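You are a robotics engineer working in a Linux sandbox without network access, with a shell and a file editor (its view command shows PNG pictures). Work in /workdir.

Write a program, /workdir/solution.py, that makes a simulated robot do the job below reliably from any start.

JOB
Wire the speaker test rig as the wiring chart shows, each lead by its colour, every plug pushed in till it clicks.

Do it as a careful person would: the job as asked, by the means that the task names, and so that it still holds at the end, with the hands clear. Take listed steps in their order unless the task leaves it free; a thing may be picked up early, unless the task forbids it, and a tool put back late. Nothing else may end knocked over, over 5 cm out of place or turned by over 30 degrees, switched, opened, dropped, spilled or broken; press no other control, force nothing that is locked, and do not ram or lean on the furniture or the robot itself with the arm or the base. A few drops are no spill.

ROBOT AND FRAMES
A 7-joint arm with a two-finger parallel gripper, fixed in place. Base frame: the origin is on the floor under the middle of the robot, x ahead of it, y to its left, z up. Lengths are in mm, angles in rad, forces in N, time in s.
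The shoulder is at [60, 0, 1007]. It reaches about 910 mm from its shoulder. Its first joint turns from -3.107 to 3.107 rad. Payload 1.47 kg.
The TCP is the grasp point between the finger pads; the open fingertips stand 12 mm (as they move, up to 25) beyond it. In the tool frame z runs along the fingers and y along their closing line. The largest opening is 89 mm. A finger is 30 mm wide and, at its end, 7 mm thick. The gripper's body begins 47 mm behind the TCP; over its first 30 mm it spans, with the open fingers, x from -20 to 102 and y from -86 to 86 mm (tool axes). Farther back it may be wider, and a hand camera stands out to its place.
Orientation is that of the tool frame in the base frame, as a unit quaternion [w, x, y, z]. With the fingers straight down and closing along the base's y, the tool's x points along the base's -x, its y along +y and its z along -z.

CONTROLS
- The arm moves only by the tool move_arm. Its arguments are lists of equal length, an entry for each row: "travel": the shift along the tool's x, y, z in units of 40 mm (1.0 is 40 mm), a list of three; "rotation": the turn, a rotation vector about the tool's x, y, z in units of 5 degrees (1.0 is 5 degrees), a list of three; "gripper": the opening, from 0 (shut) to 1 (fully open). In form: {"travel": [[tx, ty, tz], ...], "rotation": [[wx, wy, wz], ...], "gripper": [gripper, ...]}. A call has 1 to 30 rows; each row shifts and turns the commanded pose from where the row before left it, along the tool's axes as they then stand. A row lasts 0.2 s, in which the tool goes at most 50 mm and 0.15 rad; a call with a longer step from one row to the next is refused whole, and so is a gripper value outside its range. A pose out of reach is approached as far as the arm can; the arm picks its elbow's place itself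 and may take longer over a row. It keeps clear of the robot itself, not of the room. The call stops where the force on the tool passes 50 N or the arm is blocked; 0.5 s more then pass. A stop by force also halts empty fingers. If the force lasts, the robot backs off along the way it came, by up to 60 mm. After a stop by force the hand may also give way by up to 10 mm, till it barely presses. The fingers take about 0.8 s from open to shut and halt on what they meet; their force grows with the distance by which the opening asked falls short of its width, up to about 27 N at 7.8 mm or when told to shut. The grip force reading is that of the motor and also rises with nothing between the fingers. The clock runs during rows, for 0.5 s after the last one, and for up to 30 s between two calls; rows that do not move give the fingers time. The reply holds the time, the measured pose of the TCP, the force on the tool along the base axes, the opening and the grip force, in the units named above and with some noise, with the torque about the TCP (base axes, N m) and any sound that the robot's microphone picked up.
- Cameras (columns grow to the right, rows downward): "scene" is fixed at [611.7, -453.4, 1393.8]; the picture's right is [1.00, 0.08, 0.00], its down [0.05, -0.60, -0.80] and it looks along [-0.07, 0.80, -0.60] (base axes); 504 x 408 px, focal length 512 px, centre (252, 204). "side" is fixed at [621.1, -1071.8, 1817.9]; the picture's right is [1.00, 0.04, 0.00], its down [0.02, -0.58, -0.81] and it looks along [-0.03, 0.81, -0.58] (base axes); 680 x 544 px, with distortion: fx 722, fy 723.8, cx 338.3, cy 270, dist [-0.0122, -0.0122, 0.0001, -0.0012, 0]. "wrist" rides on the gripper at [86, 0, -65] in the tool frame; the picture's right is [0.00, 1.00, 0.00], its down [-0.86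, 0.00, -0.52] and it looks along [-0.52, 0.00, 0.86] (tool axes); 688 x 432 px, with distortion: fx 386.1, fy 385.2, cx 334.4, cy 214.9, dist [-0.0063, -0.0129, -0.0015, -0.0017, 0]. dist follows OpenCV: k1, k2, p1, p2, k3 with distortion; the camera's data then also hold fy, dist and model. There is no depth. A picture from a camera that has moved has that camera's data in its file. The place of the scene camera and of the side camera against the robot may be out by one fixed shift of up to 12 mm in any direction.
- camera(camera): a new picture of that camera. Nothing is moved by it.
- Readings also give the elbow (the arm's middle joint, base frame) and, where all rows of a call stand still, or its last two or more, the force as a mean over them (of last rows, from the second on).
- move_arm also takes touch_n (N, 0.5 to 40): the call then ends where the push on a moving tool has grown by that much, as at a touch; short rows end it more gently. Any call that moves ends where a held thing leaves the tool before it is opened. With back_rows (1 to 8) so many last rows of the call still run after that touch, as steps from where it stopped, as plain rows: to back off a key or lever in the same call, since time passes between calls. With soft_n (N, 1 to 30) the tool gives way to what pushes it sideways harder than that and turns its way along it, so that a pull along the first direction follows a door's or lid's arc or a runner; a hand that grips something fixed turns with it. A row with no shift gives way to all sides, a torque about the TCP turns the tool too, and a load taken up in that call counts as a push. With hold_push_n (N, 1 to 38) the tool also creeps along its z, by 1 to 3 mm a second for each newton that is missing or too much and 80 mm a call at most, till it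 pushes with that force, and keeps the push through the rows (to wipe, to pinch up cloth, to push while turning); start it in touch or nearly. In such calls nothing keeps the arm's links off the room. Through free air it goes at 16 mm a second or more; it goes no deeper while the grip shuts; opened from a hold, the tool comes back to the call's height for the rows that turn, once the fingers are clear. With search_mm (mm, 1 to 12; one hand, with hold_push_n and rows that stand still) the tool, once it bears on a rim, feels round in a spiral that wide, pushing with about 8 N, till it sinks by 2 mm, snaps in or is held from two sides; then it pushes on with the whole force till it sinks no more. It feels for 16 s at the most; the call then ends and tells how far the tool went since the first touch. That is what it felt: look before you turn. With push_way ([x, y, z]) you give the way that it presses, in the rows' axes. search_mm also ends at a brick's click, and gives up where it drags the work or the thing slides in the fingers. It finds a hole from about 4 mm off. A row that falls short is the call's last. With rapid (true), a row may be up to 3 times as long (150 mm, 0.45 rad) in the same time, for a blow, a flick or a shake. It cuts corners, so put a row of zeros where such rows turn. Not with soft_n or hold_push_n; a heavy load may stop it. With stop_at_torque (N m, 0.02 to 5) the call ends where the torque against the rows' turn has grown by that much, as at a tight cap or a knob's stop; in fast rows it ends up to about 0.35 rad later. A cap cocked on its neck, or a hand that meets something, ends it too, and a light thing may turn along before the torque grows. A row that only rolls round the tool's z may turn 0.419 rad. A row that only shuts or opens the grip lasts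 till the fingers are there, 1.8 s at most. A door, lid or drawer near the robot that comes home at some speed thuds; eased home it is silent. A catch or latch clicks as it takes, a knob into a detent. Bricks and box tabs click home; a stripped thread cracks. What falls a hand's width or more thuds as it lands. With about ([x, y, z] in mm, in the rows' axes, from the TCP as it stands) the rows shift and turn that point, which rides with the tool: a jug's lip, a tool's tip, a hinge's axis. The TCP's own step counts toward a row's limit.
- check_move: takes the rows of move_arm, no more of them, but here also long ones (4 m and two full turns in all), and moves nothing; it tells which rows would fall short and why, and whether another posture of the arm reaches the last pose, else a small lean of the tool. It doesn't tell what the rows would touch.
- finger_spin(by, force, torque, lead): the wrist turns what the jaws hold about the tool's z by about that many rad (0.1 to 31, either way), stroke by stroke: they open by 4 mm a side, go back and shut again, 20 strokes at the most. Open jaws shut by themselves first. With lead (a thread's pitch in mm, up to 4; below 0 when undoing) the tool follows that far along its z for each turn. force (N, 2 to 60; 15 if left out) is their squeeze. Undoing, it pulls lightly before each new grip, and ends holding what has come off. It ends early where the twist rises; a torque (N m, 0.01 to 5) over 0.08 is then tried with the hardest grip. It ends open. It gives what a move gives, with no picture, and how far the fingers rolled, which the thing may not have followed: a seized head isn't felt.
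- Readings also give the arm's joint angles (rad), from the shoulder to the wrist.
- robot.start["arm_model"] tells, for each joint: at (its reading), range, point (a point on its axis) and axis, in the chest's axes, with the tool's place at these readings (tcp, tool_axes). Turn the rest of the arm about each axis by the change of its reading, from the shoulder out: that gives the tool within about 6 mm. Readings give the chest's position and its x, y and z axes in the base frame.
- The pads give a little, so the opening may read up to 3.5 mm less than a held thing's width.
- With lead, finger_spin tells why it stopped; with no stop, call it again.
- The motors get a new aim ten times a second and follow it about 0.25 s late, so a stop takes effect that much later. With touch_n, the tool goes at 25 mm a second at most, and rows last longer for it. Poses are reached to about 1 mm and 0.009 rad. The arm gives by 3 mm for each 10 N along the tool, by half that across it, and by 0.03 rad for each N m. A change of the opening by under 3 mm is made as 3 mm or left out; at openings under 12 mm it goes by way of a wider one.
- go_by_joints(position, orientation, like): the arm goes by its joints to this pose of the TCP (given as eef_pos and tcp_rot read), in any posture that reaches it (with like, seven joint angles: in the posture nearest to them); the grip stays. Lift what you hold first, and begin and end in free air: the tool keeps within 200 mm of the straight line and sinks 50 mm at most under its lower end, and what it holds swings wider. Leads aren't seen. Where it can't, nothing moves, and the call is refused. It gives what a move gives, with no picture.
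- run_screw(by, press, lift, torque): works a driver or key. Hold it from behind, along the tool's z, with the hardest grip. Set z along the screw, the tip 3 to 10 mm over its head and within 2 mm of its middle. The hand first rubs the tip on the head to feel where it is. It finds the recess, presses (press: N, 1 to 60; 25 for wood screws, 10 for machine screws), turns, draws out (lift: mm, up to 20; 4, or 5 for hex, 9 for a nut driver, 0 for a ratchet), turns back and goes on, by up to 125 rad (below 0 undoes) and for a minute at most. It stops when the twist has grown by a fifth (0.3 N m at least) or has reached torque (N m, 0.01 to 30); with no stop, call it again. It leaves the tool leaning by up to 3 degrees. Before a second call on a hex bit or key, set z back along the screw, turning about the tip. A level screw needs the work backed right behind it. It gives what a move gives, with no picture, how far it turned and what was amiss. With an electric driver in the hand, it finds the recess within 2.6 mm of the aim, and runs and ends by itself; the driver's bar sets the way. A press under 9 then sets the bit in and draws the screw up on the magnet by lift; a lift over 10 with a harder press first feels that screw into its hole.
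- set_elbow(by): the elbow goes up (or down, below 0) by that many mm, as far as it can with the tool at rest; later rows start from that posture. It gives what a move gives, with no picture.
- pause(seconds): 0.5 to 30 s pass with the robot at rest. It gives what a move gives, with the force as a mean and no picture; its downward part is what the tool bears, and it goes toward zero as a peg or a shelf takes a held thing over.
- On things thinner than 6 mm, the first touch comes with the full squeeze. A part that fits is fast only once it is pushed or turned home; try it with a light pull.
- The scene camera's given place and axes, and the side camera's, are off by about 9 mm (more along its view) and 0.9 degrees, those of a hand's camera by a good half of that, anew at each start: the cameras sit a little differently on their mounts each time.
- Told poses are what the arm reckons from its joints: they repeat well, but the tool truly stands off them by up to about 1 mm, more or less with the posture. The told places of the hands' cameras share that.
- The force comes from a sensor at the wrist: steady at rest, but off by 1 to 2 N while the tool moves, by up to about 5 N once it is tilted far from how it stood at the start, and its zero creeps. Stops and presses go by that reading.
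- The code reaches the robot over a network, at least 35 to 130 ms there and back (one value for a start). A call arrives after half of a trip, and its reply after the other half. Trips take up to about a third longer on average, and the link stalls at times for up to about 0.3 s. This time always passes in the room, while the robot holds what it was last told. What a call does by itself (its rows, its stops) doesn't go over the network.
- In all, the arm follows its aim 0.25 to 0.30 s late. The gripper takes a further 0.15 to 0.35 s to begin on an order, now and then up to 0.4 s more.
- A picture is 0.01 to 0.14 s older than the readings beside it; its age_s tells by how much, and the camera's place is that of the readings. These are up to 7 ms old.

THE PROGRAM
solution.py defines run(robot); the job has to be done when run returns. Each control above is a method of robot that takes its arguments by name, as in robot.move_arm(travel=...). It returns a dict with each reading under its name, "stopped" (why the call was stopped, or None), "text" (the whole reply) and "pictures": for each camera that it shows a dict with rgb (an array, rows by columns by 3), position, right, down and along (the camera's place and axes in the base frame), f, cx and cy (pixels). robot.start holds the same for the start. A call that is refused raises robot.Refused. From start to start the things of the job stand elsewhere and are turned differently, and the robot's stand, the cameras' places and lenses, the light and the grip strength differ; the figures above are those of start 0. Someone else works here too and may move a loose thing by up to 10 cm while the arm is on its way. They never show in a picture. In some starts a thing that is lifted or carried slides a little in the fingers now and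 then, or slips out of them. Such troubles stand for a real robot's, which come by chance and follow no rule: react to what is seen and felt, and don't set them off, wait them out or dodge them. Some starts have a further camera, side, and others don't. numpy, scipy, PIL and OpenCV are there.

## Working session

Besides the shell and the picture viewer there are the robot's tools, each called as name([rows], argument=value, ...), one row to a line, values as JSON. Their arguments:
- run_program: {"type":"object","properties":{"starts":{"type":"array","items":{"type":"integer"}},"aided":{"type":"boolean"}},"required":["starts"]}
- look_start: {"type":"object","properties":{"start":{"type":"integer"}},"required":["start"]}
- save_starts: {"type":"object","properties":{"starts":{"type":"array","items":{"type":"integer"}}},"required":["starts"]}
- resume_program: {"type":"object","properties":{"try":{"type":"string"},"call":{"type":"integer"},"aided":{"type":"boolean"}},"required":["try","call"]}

Start 0 reads:
time: 0.0
eef_pos: [388.1, 50.4, 1093.1]
tcp_rot: [0.001, -0.001, 1.0, 0.0]
wrist_force: [0.0, 0.0, 0.0]
moment: [0.0, 0.0, 0.0]
opening: 88.7
gripper_force: 0.3
joint angles: [1.349, -0.812, -0.75, 2.105, -0.522, 1.677, -2.426]
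elbow: [54.0, -189.9, 1235.9]
chest position: [0.0, -0.1, 1006.8]
chest axes: [[1.0, 0.0, 0.0], [0.0, 1.0, 0.0], [0.0, 0.0, 1.0]]
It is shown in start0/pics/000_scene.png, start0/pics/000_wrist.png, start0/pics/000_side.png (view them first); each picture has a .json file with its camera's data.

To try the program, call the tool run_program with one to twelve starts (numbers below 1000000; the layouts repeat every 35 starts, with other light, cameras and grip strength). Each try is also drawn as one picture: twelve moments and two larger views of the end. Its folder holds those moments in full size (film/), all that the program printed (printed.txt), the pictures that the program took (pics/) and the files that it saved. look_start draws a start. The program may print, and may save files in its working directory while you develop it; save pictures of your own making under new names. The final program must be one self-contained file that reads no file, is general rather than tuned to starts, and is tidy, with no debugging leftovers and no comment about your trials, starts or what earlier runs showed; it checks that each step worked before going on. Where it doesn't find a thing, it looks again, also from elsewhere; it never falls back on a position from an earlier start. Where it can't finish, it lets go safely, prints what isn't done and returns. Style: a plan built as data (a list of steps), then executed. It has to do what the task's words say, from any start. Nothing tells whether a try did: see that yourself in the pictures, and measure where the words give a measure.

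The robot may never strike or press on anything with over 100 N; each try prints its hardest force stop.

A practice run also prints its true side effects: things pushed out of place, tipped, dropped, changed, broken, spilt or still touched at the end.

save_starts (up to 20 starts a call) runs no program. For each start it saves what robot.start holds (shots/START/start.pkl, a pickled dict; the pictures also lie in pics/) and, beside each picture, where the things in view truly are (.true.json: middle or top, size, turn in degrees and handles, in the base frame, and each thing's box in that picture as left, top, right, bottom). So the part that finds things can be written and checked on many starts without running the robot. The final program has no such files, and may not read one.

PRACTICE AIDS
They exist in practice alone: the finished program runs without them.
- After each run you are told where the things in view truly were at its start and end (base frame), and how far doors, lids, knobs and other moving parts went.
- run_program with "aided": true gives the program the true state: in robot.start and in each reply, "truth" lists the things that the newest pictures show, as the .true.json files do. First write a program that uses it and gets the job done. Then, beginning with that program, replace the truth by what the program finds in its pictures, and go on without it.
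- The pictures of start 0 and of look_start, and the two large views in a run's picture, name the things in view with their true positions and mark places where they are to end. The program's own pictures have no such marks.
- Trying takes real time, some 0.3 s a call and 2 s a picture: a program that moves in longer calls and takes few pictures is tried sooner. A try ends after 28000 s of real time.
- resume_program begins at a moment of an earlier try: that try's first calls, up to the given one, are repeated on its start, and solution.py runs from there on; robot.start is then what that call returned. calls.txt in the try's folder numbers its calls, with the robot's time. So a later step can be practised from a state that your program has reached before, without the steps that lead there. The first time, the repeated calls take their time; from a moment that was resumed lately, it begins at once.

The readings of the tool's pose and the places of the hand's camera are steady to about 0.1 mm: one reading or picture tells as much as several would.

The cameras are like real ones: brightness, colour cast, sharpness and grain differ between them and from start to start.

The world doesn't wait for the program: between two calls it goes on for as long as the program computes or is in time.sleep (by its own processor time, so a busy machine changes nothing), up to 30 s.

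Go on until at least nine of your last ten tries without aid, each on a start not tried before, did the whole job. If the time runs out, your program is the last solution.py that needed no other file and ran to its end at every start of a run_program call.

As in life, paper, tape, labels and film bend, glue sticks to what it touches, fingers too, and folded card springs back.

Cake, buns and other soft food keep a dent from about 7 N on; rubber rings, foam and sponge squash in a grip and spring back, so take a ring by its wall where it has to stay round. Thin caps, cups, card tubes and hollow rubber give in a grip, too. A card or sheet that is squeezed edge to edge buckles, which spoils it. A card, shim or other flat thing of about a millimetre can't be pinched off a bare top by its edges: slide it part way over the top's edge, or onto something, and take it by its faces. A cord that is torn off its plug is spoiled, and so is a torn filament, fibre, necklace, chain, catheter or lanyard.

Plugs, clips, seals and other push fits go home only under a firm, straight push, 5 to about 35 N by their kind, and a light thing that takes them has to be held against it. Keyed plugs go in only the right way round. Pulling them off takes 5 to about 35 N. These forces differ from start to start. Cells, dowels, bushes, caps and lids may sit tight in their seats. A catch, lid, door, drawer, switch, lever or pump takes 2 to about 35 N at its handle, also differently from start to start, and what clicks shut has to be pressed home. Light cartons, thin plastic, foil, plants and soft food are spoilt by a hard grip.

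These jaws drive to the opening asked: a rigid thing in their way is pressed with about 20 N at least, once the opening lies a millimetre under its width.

```bash
cd /workdir; ls -laR . | head -50; cat start0/pics/*.json; nproc; python3 -c "import cv2, numpy, scipy; print(cv2.__version__, numpy.__version__, scipy.__version__)"
```

```text
.:
total 16
drwxr-xr-x  4 agent agent 4096 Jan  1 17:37 .
drwxr-xr-x 22 root  root  4096 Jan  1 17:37 ..
drwxr-xr-x  2 agent agent 4096 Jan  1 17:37 pics
drwxr-xr-x  3 agent agent 4096 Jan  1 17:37 start0

./pics:
total 8
drwxr-xr-x 2 agent agent 4096 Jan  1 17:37 .
drwxr-xr-x 4 agent agent 4096 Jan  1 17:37 ..

./start0:
total 12
drwxr-xr-x 3 agent agent 4096 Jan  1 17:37 .
drwxr-xr-x 4 agent agent 4096 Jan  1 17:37 ..
drwxr-xr-x 2 agent agent 4096 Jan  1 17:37 pics

./start0/pics:
total 1352
drwxr-xr-x 2 agent agent   4096 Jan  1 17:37 .
drwxr-xr-x 3 agent agent   4096 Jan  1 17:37 ..
-rw-r--r-- 1 agent agent    195 Jan  1  1970 000_scene.json
-rw-r--r-- 1 agent agent 368862 Jan  1  1970 000_scene.png
-rw-r--r-- 1 agent agent    276 Jan  1  1970 000_side.json
-rw-r--r-- 1 agent agent 525826 Jan  1  1970 000_side.png
-rw-r--r-- 1 agent agent    273 Jan  1  1970 000_wrist.json
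-rw-r--r-- 1 agent agent 462641 Jan  1  1970 000_wrist.png
{"position": [611.7, -453.4, 1393.8], "right": [0.9966, 0.0824, 0.0], "down": [0.0495, -0.5983, -0.7998], "along": [-0.0659, 0.797, -0.6003], "f": 511.9, "cx": 252.0, "cy": 204.0, "age_s": 0.057}{"position": [621.1, -1071.8, 1817.9], "right": [0.9992, 0.0404, 0.0], "down": [0.0235, -0.5813, -0.8133], "along": [-0.0329, 0.8126, -0.5818], "f": 722.0, "cx": 338.3, "cy": 270.0, "fy": 723.8, "dist": [-0.0122, -0.0122, 0.0001, -0.0012, 0], "model": "radial", "age_s": 0.07}{"position": [302.3, 50.1, 1156.4], "right": [0.0001, 1.0, -0.0021], "down": [0.8543, 0.001, 0.5198], "along": [0.5198, -0.0019, -0.8543], "f": 386.1, "cx": 334.4, "cy": 214.9, "fy": 385.2, "dist": [-0.0063, -0.0129, -0.0015, -0.0017, 0], "model": "radial", "age_s": 0.041}2
4.12.0 2.3.5 1.16.1
```

View /workdir/start0/pics/000_scene.png

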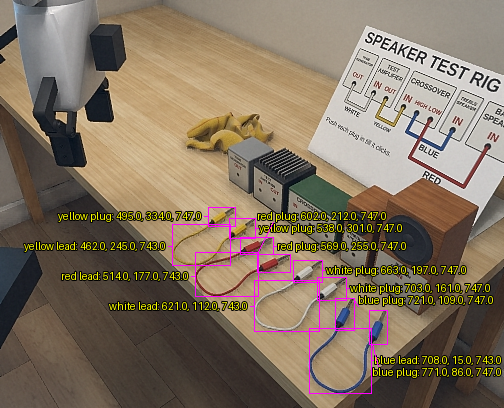

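View /workdir/start0/pics/000_wrist.png

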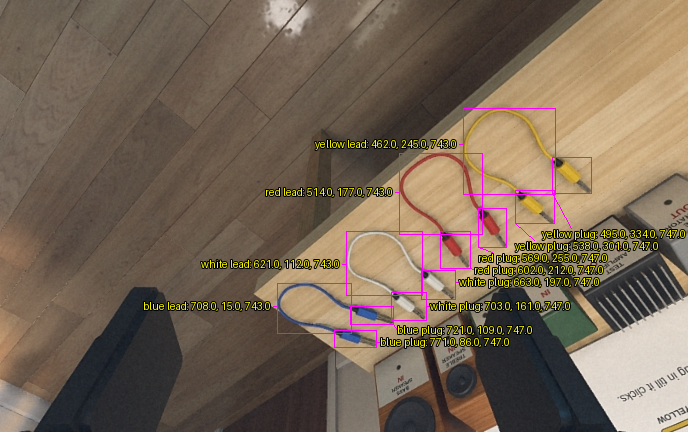

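View /workdir/start0/pics/000_side.png

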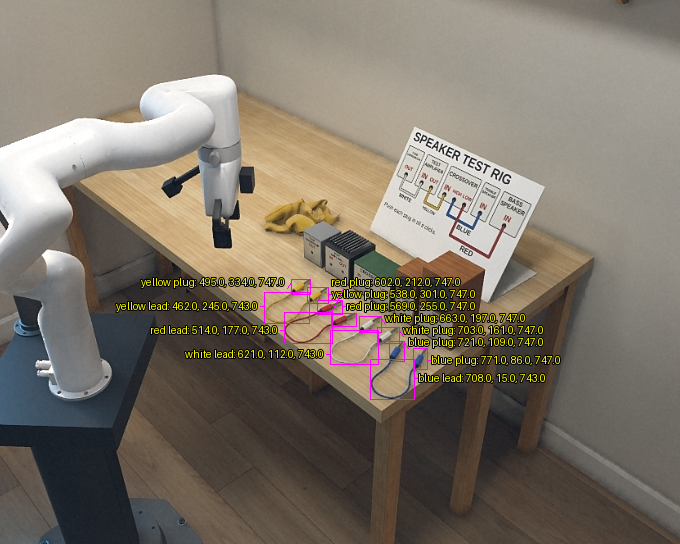

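save_starts(starts=[0,1,2,3,4,5,6,7,8,9,10,11,12,13,14,15,16,17,18,19])

```text
shots/0: start.pkl, pics/000_scene.true.json, pics/000_wrist.true.json, pics/000_side.true.json
shots/1: start.pkl, pics/000_scene.true.json, pics/000_wrist.true.json, pics/000_side.true.json
shots/2: start.pkl, pics/000_scene.true.json, pics/000_wrist.true.json, pics/000_side.true.json
shots/3: start.pkl, pics/000_scene.true.json, pics/000_wrist.true.json, pics/000_side.true.json
shots/4: start.pkl, pics/000_scene.true.json, pics/000_wrist.true.json, pics/000_side.true.json
shots/5: start.pkl, pics/000_scene.true.json, pics/000_wrist.true.json, pics/000_side.true.json
shots/6: start.pkl, pics/000_scene.true.json, pics/000_wrist.true.json, pics/000_side.true.json
shots/7: start.pkl, pics/000_scene.true.json, pics/000_wrist.true.json, pics/000_side.true.json
shots/8: start.pkl, pics/000_scene.true.json, pics/000_wrist.true.json, pics/000_side.true.json
shots/9: start.pkl, pics/000_scene.true.json, pics/000_wrist.true.json, pics/000_side.true.json
shots/10: start.pkl, pics/000_scene.true.json, pics/000_wrist.true.json, pics/000_side.true.json
shots/11: start.pkl, pics/000_scene.true.json, pics/000_wrist.true.json, pics/000_side.true.json
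shots/12: start.pkl, pics/000_scene.true.json, pics/000_wrist.true.json, pics/000_side.true.json
shots/13: start.pkl, pics/000_scene.true.json, pics/000_wrist.true.json, pics/000_side.true.json
shots/14: start.pkl, pics/000_scene.true.json, pics/000_wrist.true.json, pics/000_side.true.json
shots/15: start.pkl, pics/000_scene.true.json, pics/000_wrist.true.json, pics/000_side.true.json
shots/16: start.pkl, pics/000_scene.true.json, pics/000_wrist.true.json, pics/000_side.true.json
shots/17: start.pkl, pics/000_scene.true.json, pics/000_wrist.true.json, pics/000_side.true.json
shots/18: start.pkl, pics/000_scene.true.json, pics/000_wrist.true.json, pics/000_side.true.json
shots/19: start.pkl, pics/000_scene.true.json, pics/000_wrist.true.json, pics/000_side.true.json
```

look_start(start=1)

```text
time: 0.0
eef_pos: [345.8, 155.2, 1042.7]
tcp_rot: [0.0, 0.0, 1.0, -0.001]
wrist_force: [0.0, 0.0, 0.0]
moment: [0.0, 0.0, 0.0]
opening: 88.8
gripper_force: 0.0
joint angles: [1.07, -0.593, -0.436, 2.304, -0.243, 1.393, -2.398]
elbow: [19.9, -120.0, 1277.1]
chest position: [-0.0, 0.0, 1006.9]
chest axes: [[1.0, 0.0, 0.0], [0.0, 1.0, 0.0], [0.0, 0.0, 1.0]]
pictures: runs/002_start1/pics/000_scene.png, runs/002_start1/pics/000_wrist.png, runs/002_start1/pics/000_side.png
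```

save_starts(starts=[20,21,22,23,24,25,26,27,28,29,30,31,32,33,34,35,36,37,38,39])

```text
shots/20: start.pkl, pics/000_scene.true.json, pics/000_wrist.true.json, pics/000_side.true.json
shots/21: start.pkl, pics/000_scene.true.json, pics/000_wrist.true.json, pics/000_side.true.json
shots/22: start.pkl, pics/000_scene.true.json, pics/000_wrist.true.json, pics/000_side.true.json
shots/23: start.pkl, pics/000_scene.true.json, pics/000_wrist.true.json, pics/000_side.true.json
shots/24: start.pkl, pics/000_scene.true.json, pics/000_wrist.true.json, pics/000_side.true.json
shots/25: start.pkl, pics/000_scene.true.json, pics/000_wrist.true.json, pics/000_side.true.json
shots/26: start.pkl, pics/000_scene.true.json, pics/000_wrist.true.json, pics/000_side.true.json
shots/27: start.pkl, pics/000_scene.true.json, pics/000_wrist.true.json, pics/000_side.true.json
shots/28: start.pkl, pics/000_scene.true.json, pics/000_wrist.true.json, pics/000_side.true.json
shots/29: start.pkl, pics/000_scene.true.json, pics/000_wrist.true.json, pics/000_side.true.json
shots/30: start.pkl, pics/000_scene.true.json, pics/000_wrist.true.json, pics/000_side.true.json
shots/31: start.pkl, pics/000_scene.true.json, pics/000_wrist.true.json, pics/000_side.true.json
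shots/32: start.pkl, pics/000_scene.true.json, pics/000_wrist.true.json, pics/000_side.true.json
shots/33: start.pkl, pics/000_scene.true.json, pics/000_wrist.true.json, pics/000_side.true.json
shots/34: start.pkl, pics/000_scene.true.json, pics/000_wrist.true.json, pics/000_side.true.json
shots/35: start.pkl, pics/000_scene.true.json, pics/000_wrist.true.json, pics/000_side.true.json
shots/36: start.pkl, pics/000_scene.true.json, pics/000_wrist.true.json, pics/000_side.true.json
shots/37: start.pkl, pics/000_scene.true.json, pics/000_wrist.true.json, pics/000_side.true.json
shots/38: start.pkl, pics/000_scene.true.json, pics/000_wrist.true.json, pics/000_side.true.json
shots/39: start.pkl, pics/000_scene.true.json, pics/000_wrist.true.json, pics/000_side.true.json
```

```bash
cd /workdir; ls -R shots/0; cat shots/0/pics/000_scene.true.json; echo; python3 -c "
import pickle
s=pickle.load(open('shots/0/start.pkl','rb'))
for k,v in s.items():
    if k=='pictures':
        for c,p in v.items(): print(c,{a:(b if a!='rgb' else b.shape) for a,b in p.items()})
    else: print(k,v)
"
```

```text
shots/0:
pics
start.pkl

shots/0/pics:
000_scene.json
000_scene.png
000_scene.true.json
000_side.json
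000_side.png
000_side.true.json
000_wrist.json
000_wrist.png
000_wrist.true.json
{"time_s": 0.0, "things": [{"name": "white lead", "centre": [621.0, 112.0, 743.0], "corners": [[578.0, 107.0, 742.0], [624.0, 71.0, 742.0], [681.0, 137.0, 747.0], [641.0, 173.0, 747.0]], "top_z": 747.0, "box": [254, 280, 319, 331]}, {"name": "white plug", "centre": [663.0, 197.0, 747.0], "size": [14.0, 14.0, 70.0], "yaw": -43.0, "tilt": 90, "foot_top_z": [740.0, 754.0], "box": [293, 260, 322, 282]}, {"name": "white plug", "centre": [703.0, 161.0, 747.0], "size": [14.0, 14.0, 70.0], "yaw": -43.0, "tilt": 90, "foot_top_z": [740.0, 754.0], "box": [317, 277, 346, 300]}, {"name": "yellow lead", "centre": [462.0, 245.0, 743.0], "corners": [[418.0, 230.0, 742.0], [464.0, 202.0, 742.0], [518.0, 275.0, 747.0], [475.0, 307.0, 747.0]], "top_z": 747.0, "box": [172, 224, 230, 265]}, {"name": "yellow plug", "centre": [495.0, 334.0, 747.0], "size": [14.0, 14.0, 70.0], "yaw": -37.0, "tilt": 90, "foot_top_z": [740.0, 754.0], "box": [208, 207, 235, 226]}, {"name": "yellow plug", "centre": [538.0, 301.0, 747.0], "size": [14.0, 14.0, 70.0], "yaw": -37.0, "tilt": 90, "foot_top_z": [740.0, 754.0], "box": [229, 218, 255, 238]}, {"name": "blue lead", "centre": [708.0, 15.0, 743.0], "corners": [[669.0, -4.0, 742.0], [715.0, -27.0, 742.0], [757.0, 56.0, 747.0], [708.0, 79.0, 747.0]], "top_z": 747.0, "box": [309, 328, 371, 393]}, {"name": "blue plug", "centre": [721.0, 109.0, 747.0], "size": [14.0, 14.0, 70.0], "yaw": -25.0, "tilt": 90, "foot_top_z": [740.0, 754.0], "box": [335, 298, 354, 330]}, {"name": "blue plug", "centre": [771.0, 86.0, 747.0], "size": [14.0, 14.0, 70.0], "yaw": -25.0, "tilt": 90, "foot_top_z": [740.0, 754.0], "box": [369, 310, 387, 344]}, {"name": "red lead", "centre": [514.0, 177.0, 743.0], "corners":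 [[505.0, 133.0, 742.0], [576.0, 192.0, 747.0], [543.0, 234.0, 747.0], [470.0, 179.0, 742.0]], "top_z": 747.0, "box": [195, 252, 258, 296]}, {"name": "red plug", "centre": [569.0, 255.0, 747.0], "size": [14.0, 14.0, 70.0], "yaw": -52.0, "tilt": 90, "foot_top_z": [740.0, 754.0], "box": [240, 237, 273, 254]}, {"name": "red plug", "centre": [602.0, 212.0, 747.0], "size": [14.0, 14.0, 70.0], "yaw": -52.0, "tilt": 90, "foot_top_z": [740.0, 754.0], "box": [257, 254, 290, 272]}]}
stopped None
text time: 0.0
eef_pos: [388.1, 50.4, 1093.1]
tcp_rot: [0.001, -0.001, 1.0, 0.0]
wrist_force: [0.0, 0.0, 0.0]
moment: [0.0, 0.0, 0.0]
opening: 88.7
gripper_force: 0.3
joint angles: [1.349, -0.812, -0.75, 2.105, -0.522, 1.677, -2.426]
elbow: [54.0, -189.9, 1235.9]
chest position: [0.0, -0.1, 1006.8]
chest axes: [[1.0, 0.0, 0.0], [0.0, 1.0, 0.0], [0.0, 0.0, 1.0]]
time 0.0
eef_pos [388.1, 50.4, 1093.1]
tcp_rot [0.001, -0.001, 1.0, 0.0]
wrist_force [0.0, 0.0, 0.0]
moment [0.0, 0.0, 0.0]
opening 88.7
gripper_force 0.3
joint angles [1.349, -0.812, -0.75, 2.105, -0.522, 1.677, -2.426]
elbow [54.0, -189.9, 1235.9]
chest position [0.0, -0.1, 1006.8]
chest axes [[1.0, 0.0, 0.0], [0.0, 1.0, 0.0], [0.0, 0.0, 1.0]]
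scene {'position': array([ 611.7, -453.4, 1393.8]), 'right': array([0.9966, 0.0824, 0.    ]), 'down': array([ 0.0495, -0.5983, -0.7998]), 'along': array([-0.0659,  0.797 , -0.6003]), 'f': 511.9, 'cx': 252.0, 'cy': 204.0, 'age_s': 0.057, 'rgb': (408, 504, 3)}
wrist {'position': array([ 302.3,   50.1, 1156.4]), 'right': array([ 1.0e-04,  1.0e+00, -2.1e-03]), 'down': array([0.8543, 0.001 , 0.5198]), 'along': array([ 0.5198, -0.0019, -0.8543]), 'f': 386.1, 'cx': 334.4, 'cy': 214.9, 'fy': 385.2, 'dist': array([-0.0063, -0.0129, -0.0015, -0.0017,  0.    ]), 'model': 'radial', 'age_s': 0.041, 'rgb': (432, 688, 3)}
side {'position': array([  621.1, -1071.8,  1817.9]), 'right': array([0.9992, 0.0404, 0.    ]), 'down': array([ 0.0235, -0.5813, -0.8133]), 'along': array([-0.0329,  0.8126, -0.5818]), 'f': 722.0, 'cx': 338.3, 'cy': 270.0, 'fy': 723.8, 'dist': array([-0.0122, -0.0122,  0.0001, -0.0012,  0.    ]), 'model': 'radial', 'age_s': 0.07, 'rgb': (544, 680, 3)}
arm_model {'at': [1.34896, -0.81228, -0.75049, 2.10504, -0.52273, 1.67674, -2.42548], 'range': [[-3.05433, 3.05433], [-2.02458, 2.05949], [-3.05433, 3.05433], [-0.05236, 3.15905], [-3.05433, 3.05433], [-1.65806, 3.10669], [-3.05433, 3.05433]], 'point': [[60.0, 0.0, 0.0], [60.0, 0.0, 0.0], [13.2, -207.5, 201.5], [53.9, -189.6, 229.4], [330.5, 0.5, 332.8], [330.5, 0.5, 332.8], [387.9, 50.4, 235.9]], 'axis': [[0.0, 0.0, 1.0], [-0.9755, 0.22, 0.0], [-0.1597, -0.7081, 0.6878], [-0.6102, 0.6185, 0.495], [0.7492, 0.6537, 0.1067], [-0.6574, 0.7536, -0.0016], [0.0018, -0.0005, -1.0]], 'slides': [False, False, False, False, False, False, False], 'tcp': [388.2, 50.4, 86.1], 'tool_axes': [[-1.0, -0.0011, -0.0018], [-0.0011, 1.0, -0.0005], [0.0018, -0.0005, -1.0]]}
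```

```bash
cd /workdir; mkdir -p tmp; python3 -c "
import cv2, numpy as np
for cam in ['scene','wrist','side']:
    for k in range(0,36,12):
        ims=[cv2.imread(f'shots/{i}/pics/000_{cam}.png') for i in range(k,k+12)]
        ims=[cv2.resize(i,(504,408) if cam!='wrist' else (550,346),interpolation=cv2.INTER_AREA) for i in ims]
        for j,i in enumerate(ims): cv2.putText(i,str(k+j),(5,25),0,0.8,(0,255,255),2)
        cv2.imwrite(f'tmp/m_{cam}_{k}.png',np.vstack([np.hstack(ims[r*4:r*4+4]) for r in range(3)]))
"; python3 -c "
import pickle,json
for i in range(40):
    s=pickle.load(open(f'/workdir/shots/{i}/start.pkl','rb'))
    t=json.load(open(f'/workdir/shots/{i}/pics/000_scene.true.json'))['things']
    p=[x for x in t if 'plug' in x['name']]
    import numpy as np
    c=np.array([x['centre'] for x in p])
    print(i,s['eef_pos'],s['chest position'],list(s['pictures']),len(p),c.mean(0).round(),[x['yaw'] for x in p][::2],p[0]['size'],s['pictures']['scene']['position'],s['pictures']['wrist']['f'], s['pictures']['wrist']['rgb'].shape)
"
```

```text
0 [388.1, 50.4, 1093.1] [0.0, -0.1, 1006.8] ['scene', 'wrist', 'side'] 8 [633. 207. 747.] [-43.0, -37.0, -25.0, -52.0] [14.0, 14.0, 70.0] [ 611.7 -453.4 1393.8] 386.1 (432, 688, 3)
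1 [345.8, 155.2, 1042.7] [-0.0, 0.0, 1006.9] ['scene', 'wrist', 'side'] 8 [586. 101. 747.] [-64.0, -49.0, -43.0, -62.0] [14.0, 14.0, 70.0] [ 499.9  -73.  1701.7] 386.1 (432, 688, 3)
2 [438.5, -148.4, 1016.1] [-0.1, -0.1, 1006.9] ['scene', 'wrist', 'side'] 8 [594. 187. 747.] [-37.0, -37.0, -40.0, -58.0] [14.0, 14.0, 70.0] [  727.9 -1315.1  1330. ] 386.1 (432, 688, 3)
3 [381.0, 374.7, 1090.9] [0.1, -0.0, 1007.0] ['scene', 'wrist', 'side'] 8 [590. 114. 747.] [-47.0, -76.0, -63.0, -44.0] [14.0, 14.0, 70.0] [-228.   268.9 1173.6] 386.1 (432, 688, 3)
4 [483.9, -79.3, 1088.2] [0.0, 0.2, 1007.1] ['scene', 'wrist', 'side'] 8 [539. 277. 747.] [-73.0, -33.0, -51.0, -56.0] [14.0, 14.0, 70.0] [ 464.5 -855.4 1234.6] 386.1 (432, 688, 3)
5 [425.5, 181.8, 1077.9] [0.1, 0.2, 1006.9] ['scene', 'wrist', 'side'] 8 [603. 226. 747.] [-68.0, -61.0, -61.0, -57.0] [14.0, 14.0, 70.0] [ 576.6 -610.3 1079.7] 386.1 (432, 688, 3)
6 [413.3, 208.9, 1040.1] [0.0, 0.0, 1007.1] ['scene', 'wrist', 'side'] 8 [618. 130. 747.] [-53.0, -23.0, -80.0, -45.0] [14.0, 14.0, 70.0] [ 619.5 -319.3 1992.6] 386.1 (432, 688, 3)
7 [255.9, 321.2, 1089.8] [0.0, -0.1, 1007.0] ['scene', 'wrist', 'side'] 8 [611. 205. 747.] [-42.0, -32.0, -23.0, -70.0] [14.0, 14.0, 70.0] [-232.7  375.  1062.9] 386.1 (432, 688, 3)
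8 [359.0, 395.6, 1117.1] [0.0, -0.1, 1007.0] ['scene', 'wrist', 'side'] 8 [491. 220. 747.] [-60.0, -39.0, -73.0, -54.0] [14.0, 14.0, 70.0] [ 374.2 -476.3 1403.3] 386.1 (432, 688, 3)
9 [448.4, -13.3, 1076.0] [-0.2, 0.1, 1006.9] ['scene', 'wrist', 'side'] 8 [609.  53. 747.] [-51.0, -35.0, -41.0, -45.0] [14.0, 14.0, 70.0] [ 534.7 -648.2 1364.2] 386.1 (432, 688, 3)
10 [377.5, 81.9, 1117.1] [0.0, -0.0, 1007.1] ['scene', 'wrist', 'side'] 8 [444. 182. 747.] [-60.0, -24.0, -20.0, -57.0] [14.0, 14.0, 70.0] [ 362.   104.7 1767.4] 386.1 (432, 688, 3)
11 [197.0, 339.3, 1080.9] [0.1, -0.0, 1007.0] ['scene', 'wrist', 'side'] 8 [464. 202. 747.] [-52.0, -70.0, -36.0, -59.0] [14.0, 14.0, 70.0] [-323.   460.1 1129.2] 386.1 (432, 688, 3)
12 [430.7, 115.8, 1025.3] [-0.1, 0.1, 1006.8] ['scene', 'wrist', 'side'] 8 [585. 237. 747.] [-46.0, -51.0, -42.0, -46.0] [14.0, 14.0, 70.0] [-201.1  393.5 1140.1] 386.1 (432, 688, 3)
13 [453.0, 92.6, 1097.4] [-0.0, -0.1, 1007.0] ['scene', 'wrist', 'side'] 8 [572. 119. 747.] [-53.0, -25.0, -30.0, -37.0] [14.0, 14.0, 70.0] [ 577.1  -39.6 1730.5] 386.1 (432, 688, 3)
14 [391.3, -15.6, 1118.9] [0.0, 0.0, 1007.0] ['scene', 'wrist', 'side'] 8 [543. 210. 747.] [-42.0, -64.0, -57.0, -57.0] [14.0, 14.0, 70.0] [-255.4  385.  1062.8] 386.1 (432, 688, 3)
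15 [445.0, -126.5, 1016.1] [0.1, -0.1, 1007.0] ['scene', 'wrist', 'side'] 8 [475. 215. 747.] [-49.0, -28.0, -58.0, -51.0] [14.0, 14.0, 70.0] [-294.8  379.5 1209.3] 386.1 (432, 688, 3)
16 [340.5, 313.5, 1115.7] [0.0, 0.1, 1007.1] ['scene', 'wrist', 'side'] 8 [630. 149. 747.] [-56.0, -60.0, -33.0, -61.0] [14.0, 14.0, 70.0] [ 572.1 -732.8 1633.8] 386.1 (432, 688, 3)
17 [401.0, -53.1, 1097.9] [0.0, 0.0, 1007.0] ['scene', 'wrist', 'side'] 8 [535. 137. 747.] [-27.0, -59.0, -46.0, -54.0] [14.0, 14.0, 70.0] [ 452.3 -760.8 1671.4] 386.1 (432, 688, 3)
18 [355.3, 144.1, 1024.8] [0.0, 0.1, 1007.0] ['scene', 'wrist', 'side'] 8 [520. 200. 747.] [-40.0, -44.0, -34.0, -32.0] [14.0, 14.0, 70.0] [ 564.  -599.6 1132.6] 386.1 (432, 688, 3)
19 [483.5, 221.4, 1119.3] [0.1, -0.1, 1007.1] ['scene', 'wrist', 'side'] 8 [585. 252. 747.] [-56.0, -49.0, -18.0, -62.0] [14.0, 14.0, 70.0] [ 709.8 -861.9 1227.1] 386.1 (432, 688, 3)
20 [443.3, -132.4, 1029.0] [-0.0, 0.1, 1006.9] ['scene', 'wrist', 'side'] 8 [626. 198. 747.] [-45.0, -38.0, -63.0, -32.0] [14.0, 14.0, 70.0] [-154.   480.9 1086.4] 386.1 (432, 688, 3)
21 [425.1, -323.1, 1024.3] [0.0, 0.1, 1007.1] ['scene', 'wrist', 'side'] 8 [615.  85. 747.] [-24.0, -45.0, -58.0, -41.0] [14.0, 14.0, 70.0] [ 397.3 -276.4 1718.2] 386.1 (432, 688, 3)
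22 [405.1, 289.5, 1118.6] [0.1, -0.0, 1006.9] ['scene', 'wrist', 'side'] 8 [537. 280. 747.] [-30.0, -65.0, -60.0, -67.0] [14.0, 14.0, 70.0] [ 375.5 -383.6 1409.2] 386.1 (432, 688, 3)
23 [485.2, -188.8, 1058.3] [0.0, -0.1, 1006.8] ['scene', 'wrist', 'side'] 8 [583. 250. 747.] [-35.0, -23.0, -45.0, -33.0] [14.0, 14.0, 70.0] [-259.   489.7 1080.9] 386.1 (432, 688, 3)
24 [409.9, -236.5, 1022.3] [0.1, 0.1, 1007.2] ['scene', 'wrist', 'side'] 8 [577. 173. 747.] [-46.0, -30.0, -57.0, -47.0] [14.0, 14.0, 70.0] [-273.   244.6 1196.2] 386.1 (432, 688, 3)
25 [440.8, 142.0, 1059.9] [0.0, 0.1, 1007.0] ['scene', 'wrist', 'side'] 8 [616. 156. 747.] [-49.0, -29.0, -47.0, -44.0] [14.0, 14.0, 70.0] [ 597.1  -55.  1709.5] 386.1 (432, 688, 3)
26 [456.5, 2.2, 1089.7] [0.1, -0.0, 1007.0] ['scene', 'wrist', 'side'] 8 [543. 213. 747.] [-42.0, -59.0, -72.0, -27.0] [14.0, 14.0, 70.0] [ 649.7 -838.1 1360.5] 386.1 (432, 688, 3)
27 [348.5, -304.7, 1102.0] [0.1, -0.1, 1007.0] ['scene', 'wrist', 'side'] 8 [577.  58. 747.] [-49.0, -29.0, -80.0, -60.0] [14.0, 14.0, 70.0] [ 436.1 -203.  2128.5] 386.1 (432, 688, 3)
28 [143.1, 355.8, 1074.5] [-0.0, -0.0, 1007.1] ['scene', 'wrist', 'side'] 8 [484. 227. 747.] [-63.0, -11.0, -37.0, -61.0] [14.0, 14.0, 70.0] [-317.9  389.1 1188. ] 386.1 (432, 688, 3)
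29 [419.2, 103.0, 1065.8] [0.1, -0.1, 1007.1] ['scene', 'wrist', 'side'] 8 [627. 214. 747.] [-43.0, -4.0, -43.0, -65.0] [14.0, 14.0, 70.0] [ 612.1 -123.4 1672.9] 386.1 (432, 688, 3)
30 [433.1, 9.1, 1057.1] [0.2, 0.0, 1006.9] ['scene', 'wrist', 'side'] 8 [546. 208. 747.] [-37.0, -47.0, -56.0, -63.0] [14.0, 14.0, 70.0] [ 404.9  -94.8 2057.1] 386.1 (432, 688, 3)
31 [391.8, 14.3, 1062.2] [-0.1, -0.0, 1007.0] ['scene', 'wrist', 'side'] 8 [447. 172. 747.] [-65.0, -20.0, -63.0, -32.0] [14.0, 14.0, 70.0] [ 117.1  176.8 1683.6] 386.1 (432, 688, 3)
32 [439.6, 246.8, 1024.3] [0.2, 0.2, 1006.9] ['scene', 'wrist', 'side'] 8 [614. 213. 747.] [-17.0, -61.0, -51.0, -40.0] [14.0, 14.0, 70.0] [-213.2  381.  1162.7] 386.1 (432, 688, 3)
33 [198.0, 336.2, 1034.4] [0.1, 0.1, 1007.1] ['scene', 'wrist', 'side'] 8 [614. 201. 747.] [-35.0, -77.0, -46.0, -54.0] [14.0, 14.0, 70.0] [ 533.4 -490.4 1144.4] 386.1 (432, 688, 3)
34 [459.9, 52.4, 1023.3] [-0.1, 0.1, 1007.1] ['scene', 'wrist', 'side'] 8 [585. 184. 747.] [-33.0, -56.0, -49.0, -37.0] [14.0, 14.0, 70.0] [  346.9 -1106.6  1802.3] 386.1 (432, 688, 3)
35 [455.5, -153.8, 1114.3] [-0.2, -0.1, 1007.0] ['scene', 'wrist', 'side'] 8 [633. 207. 747.] [-43.0, -37.0, -25.0, -52.0] [14.0, 14.0, 70.0] [-108.9  293.8 1394.4] 386.1 (432, 688, 3)
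36 [473.0, 248.2, 1104.2] [0.0, -0.2, 1006.8] ['scene', 'wrist', 'side'] 8 [586. 101. 747.] [-64.0, -49.0, -43.0, -62.0] [14.0, 14.0, 70.0] [ 515.1  -12.2 1714.2] 386.1 (432, 688, 3)
37 [393.3, -212.6, 1069.3] [-0.0, -0.0, 1007.1] ['scene', 'wrist', 'side'] 8 [594. 187. 747.] [-37.0, -37.0, -40.0, -58.0] [14.0, 14.0, 70.0] [ 607.5 -610.6 1285. ] 386.1 (432, 688, 3)
38 [421.2, -191.3, 1030.7] [-0.0, -0.1, 1007.0] ['scene', 'wrist', 'side'] 8 [590. 114. 747.] [-47.0, -76.0, -63.0, -44.0] [14.0, 14.0, 70.0] [ 602.  -988.6 1265.3] 386.1 (432, 688, 3)
39 [412.4, 277.2, 1047.6] [-0.1, -0.1, 1006.7] ['scene', 'wrist', 'side'] 8 [539. 277. 747.] [-73.0, -33.0, -51.0, -56.0] [14.0, 14.0, 70.0] [ 397.2 -297.6 1514.5] 386.1 (432, 688, 3)
```

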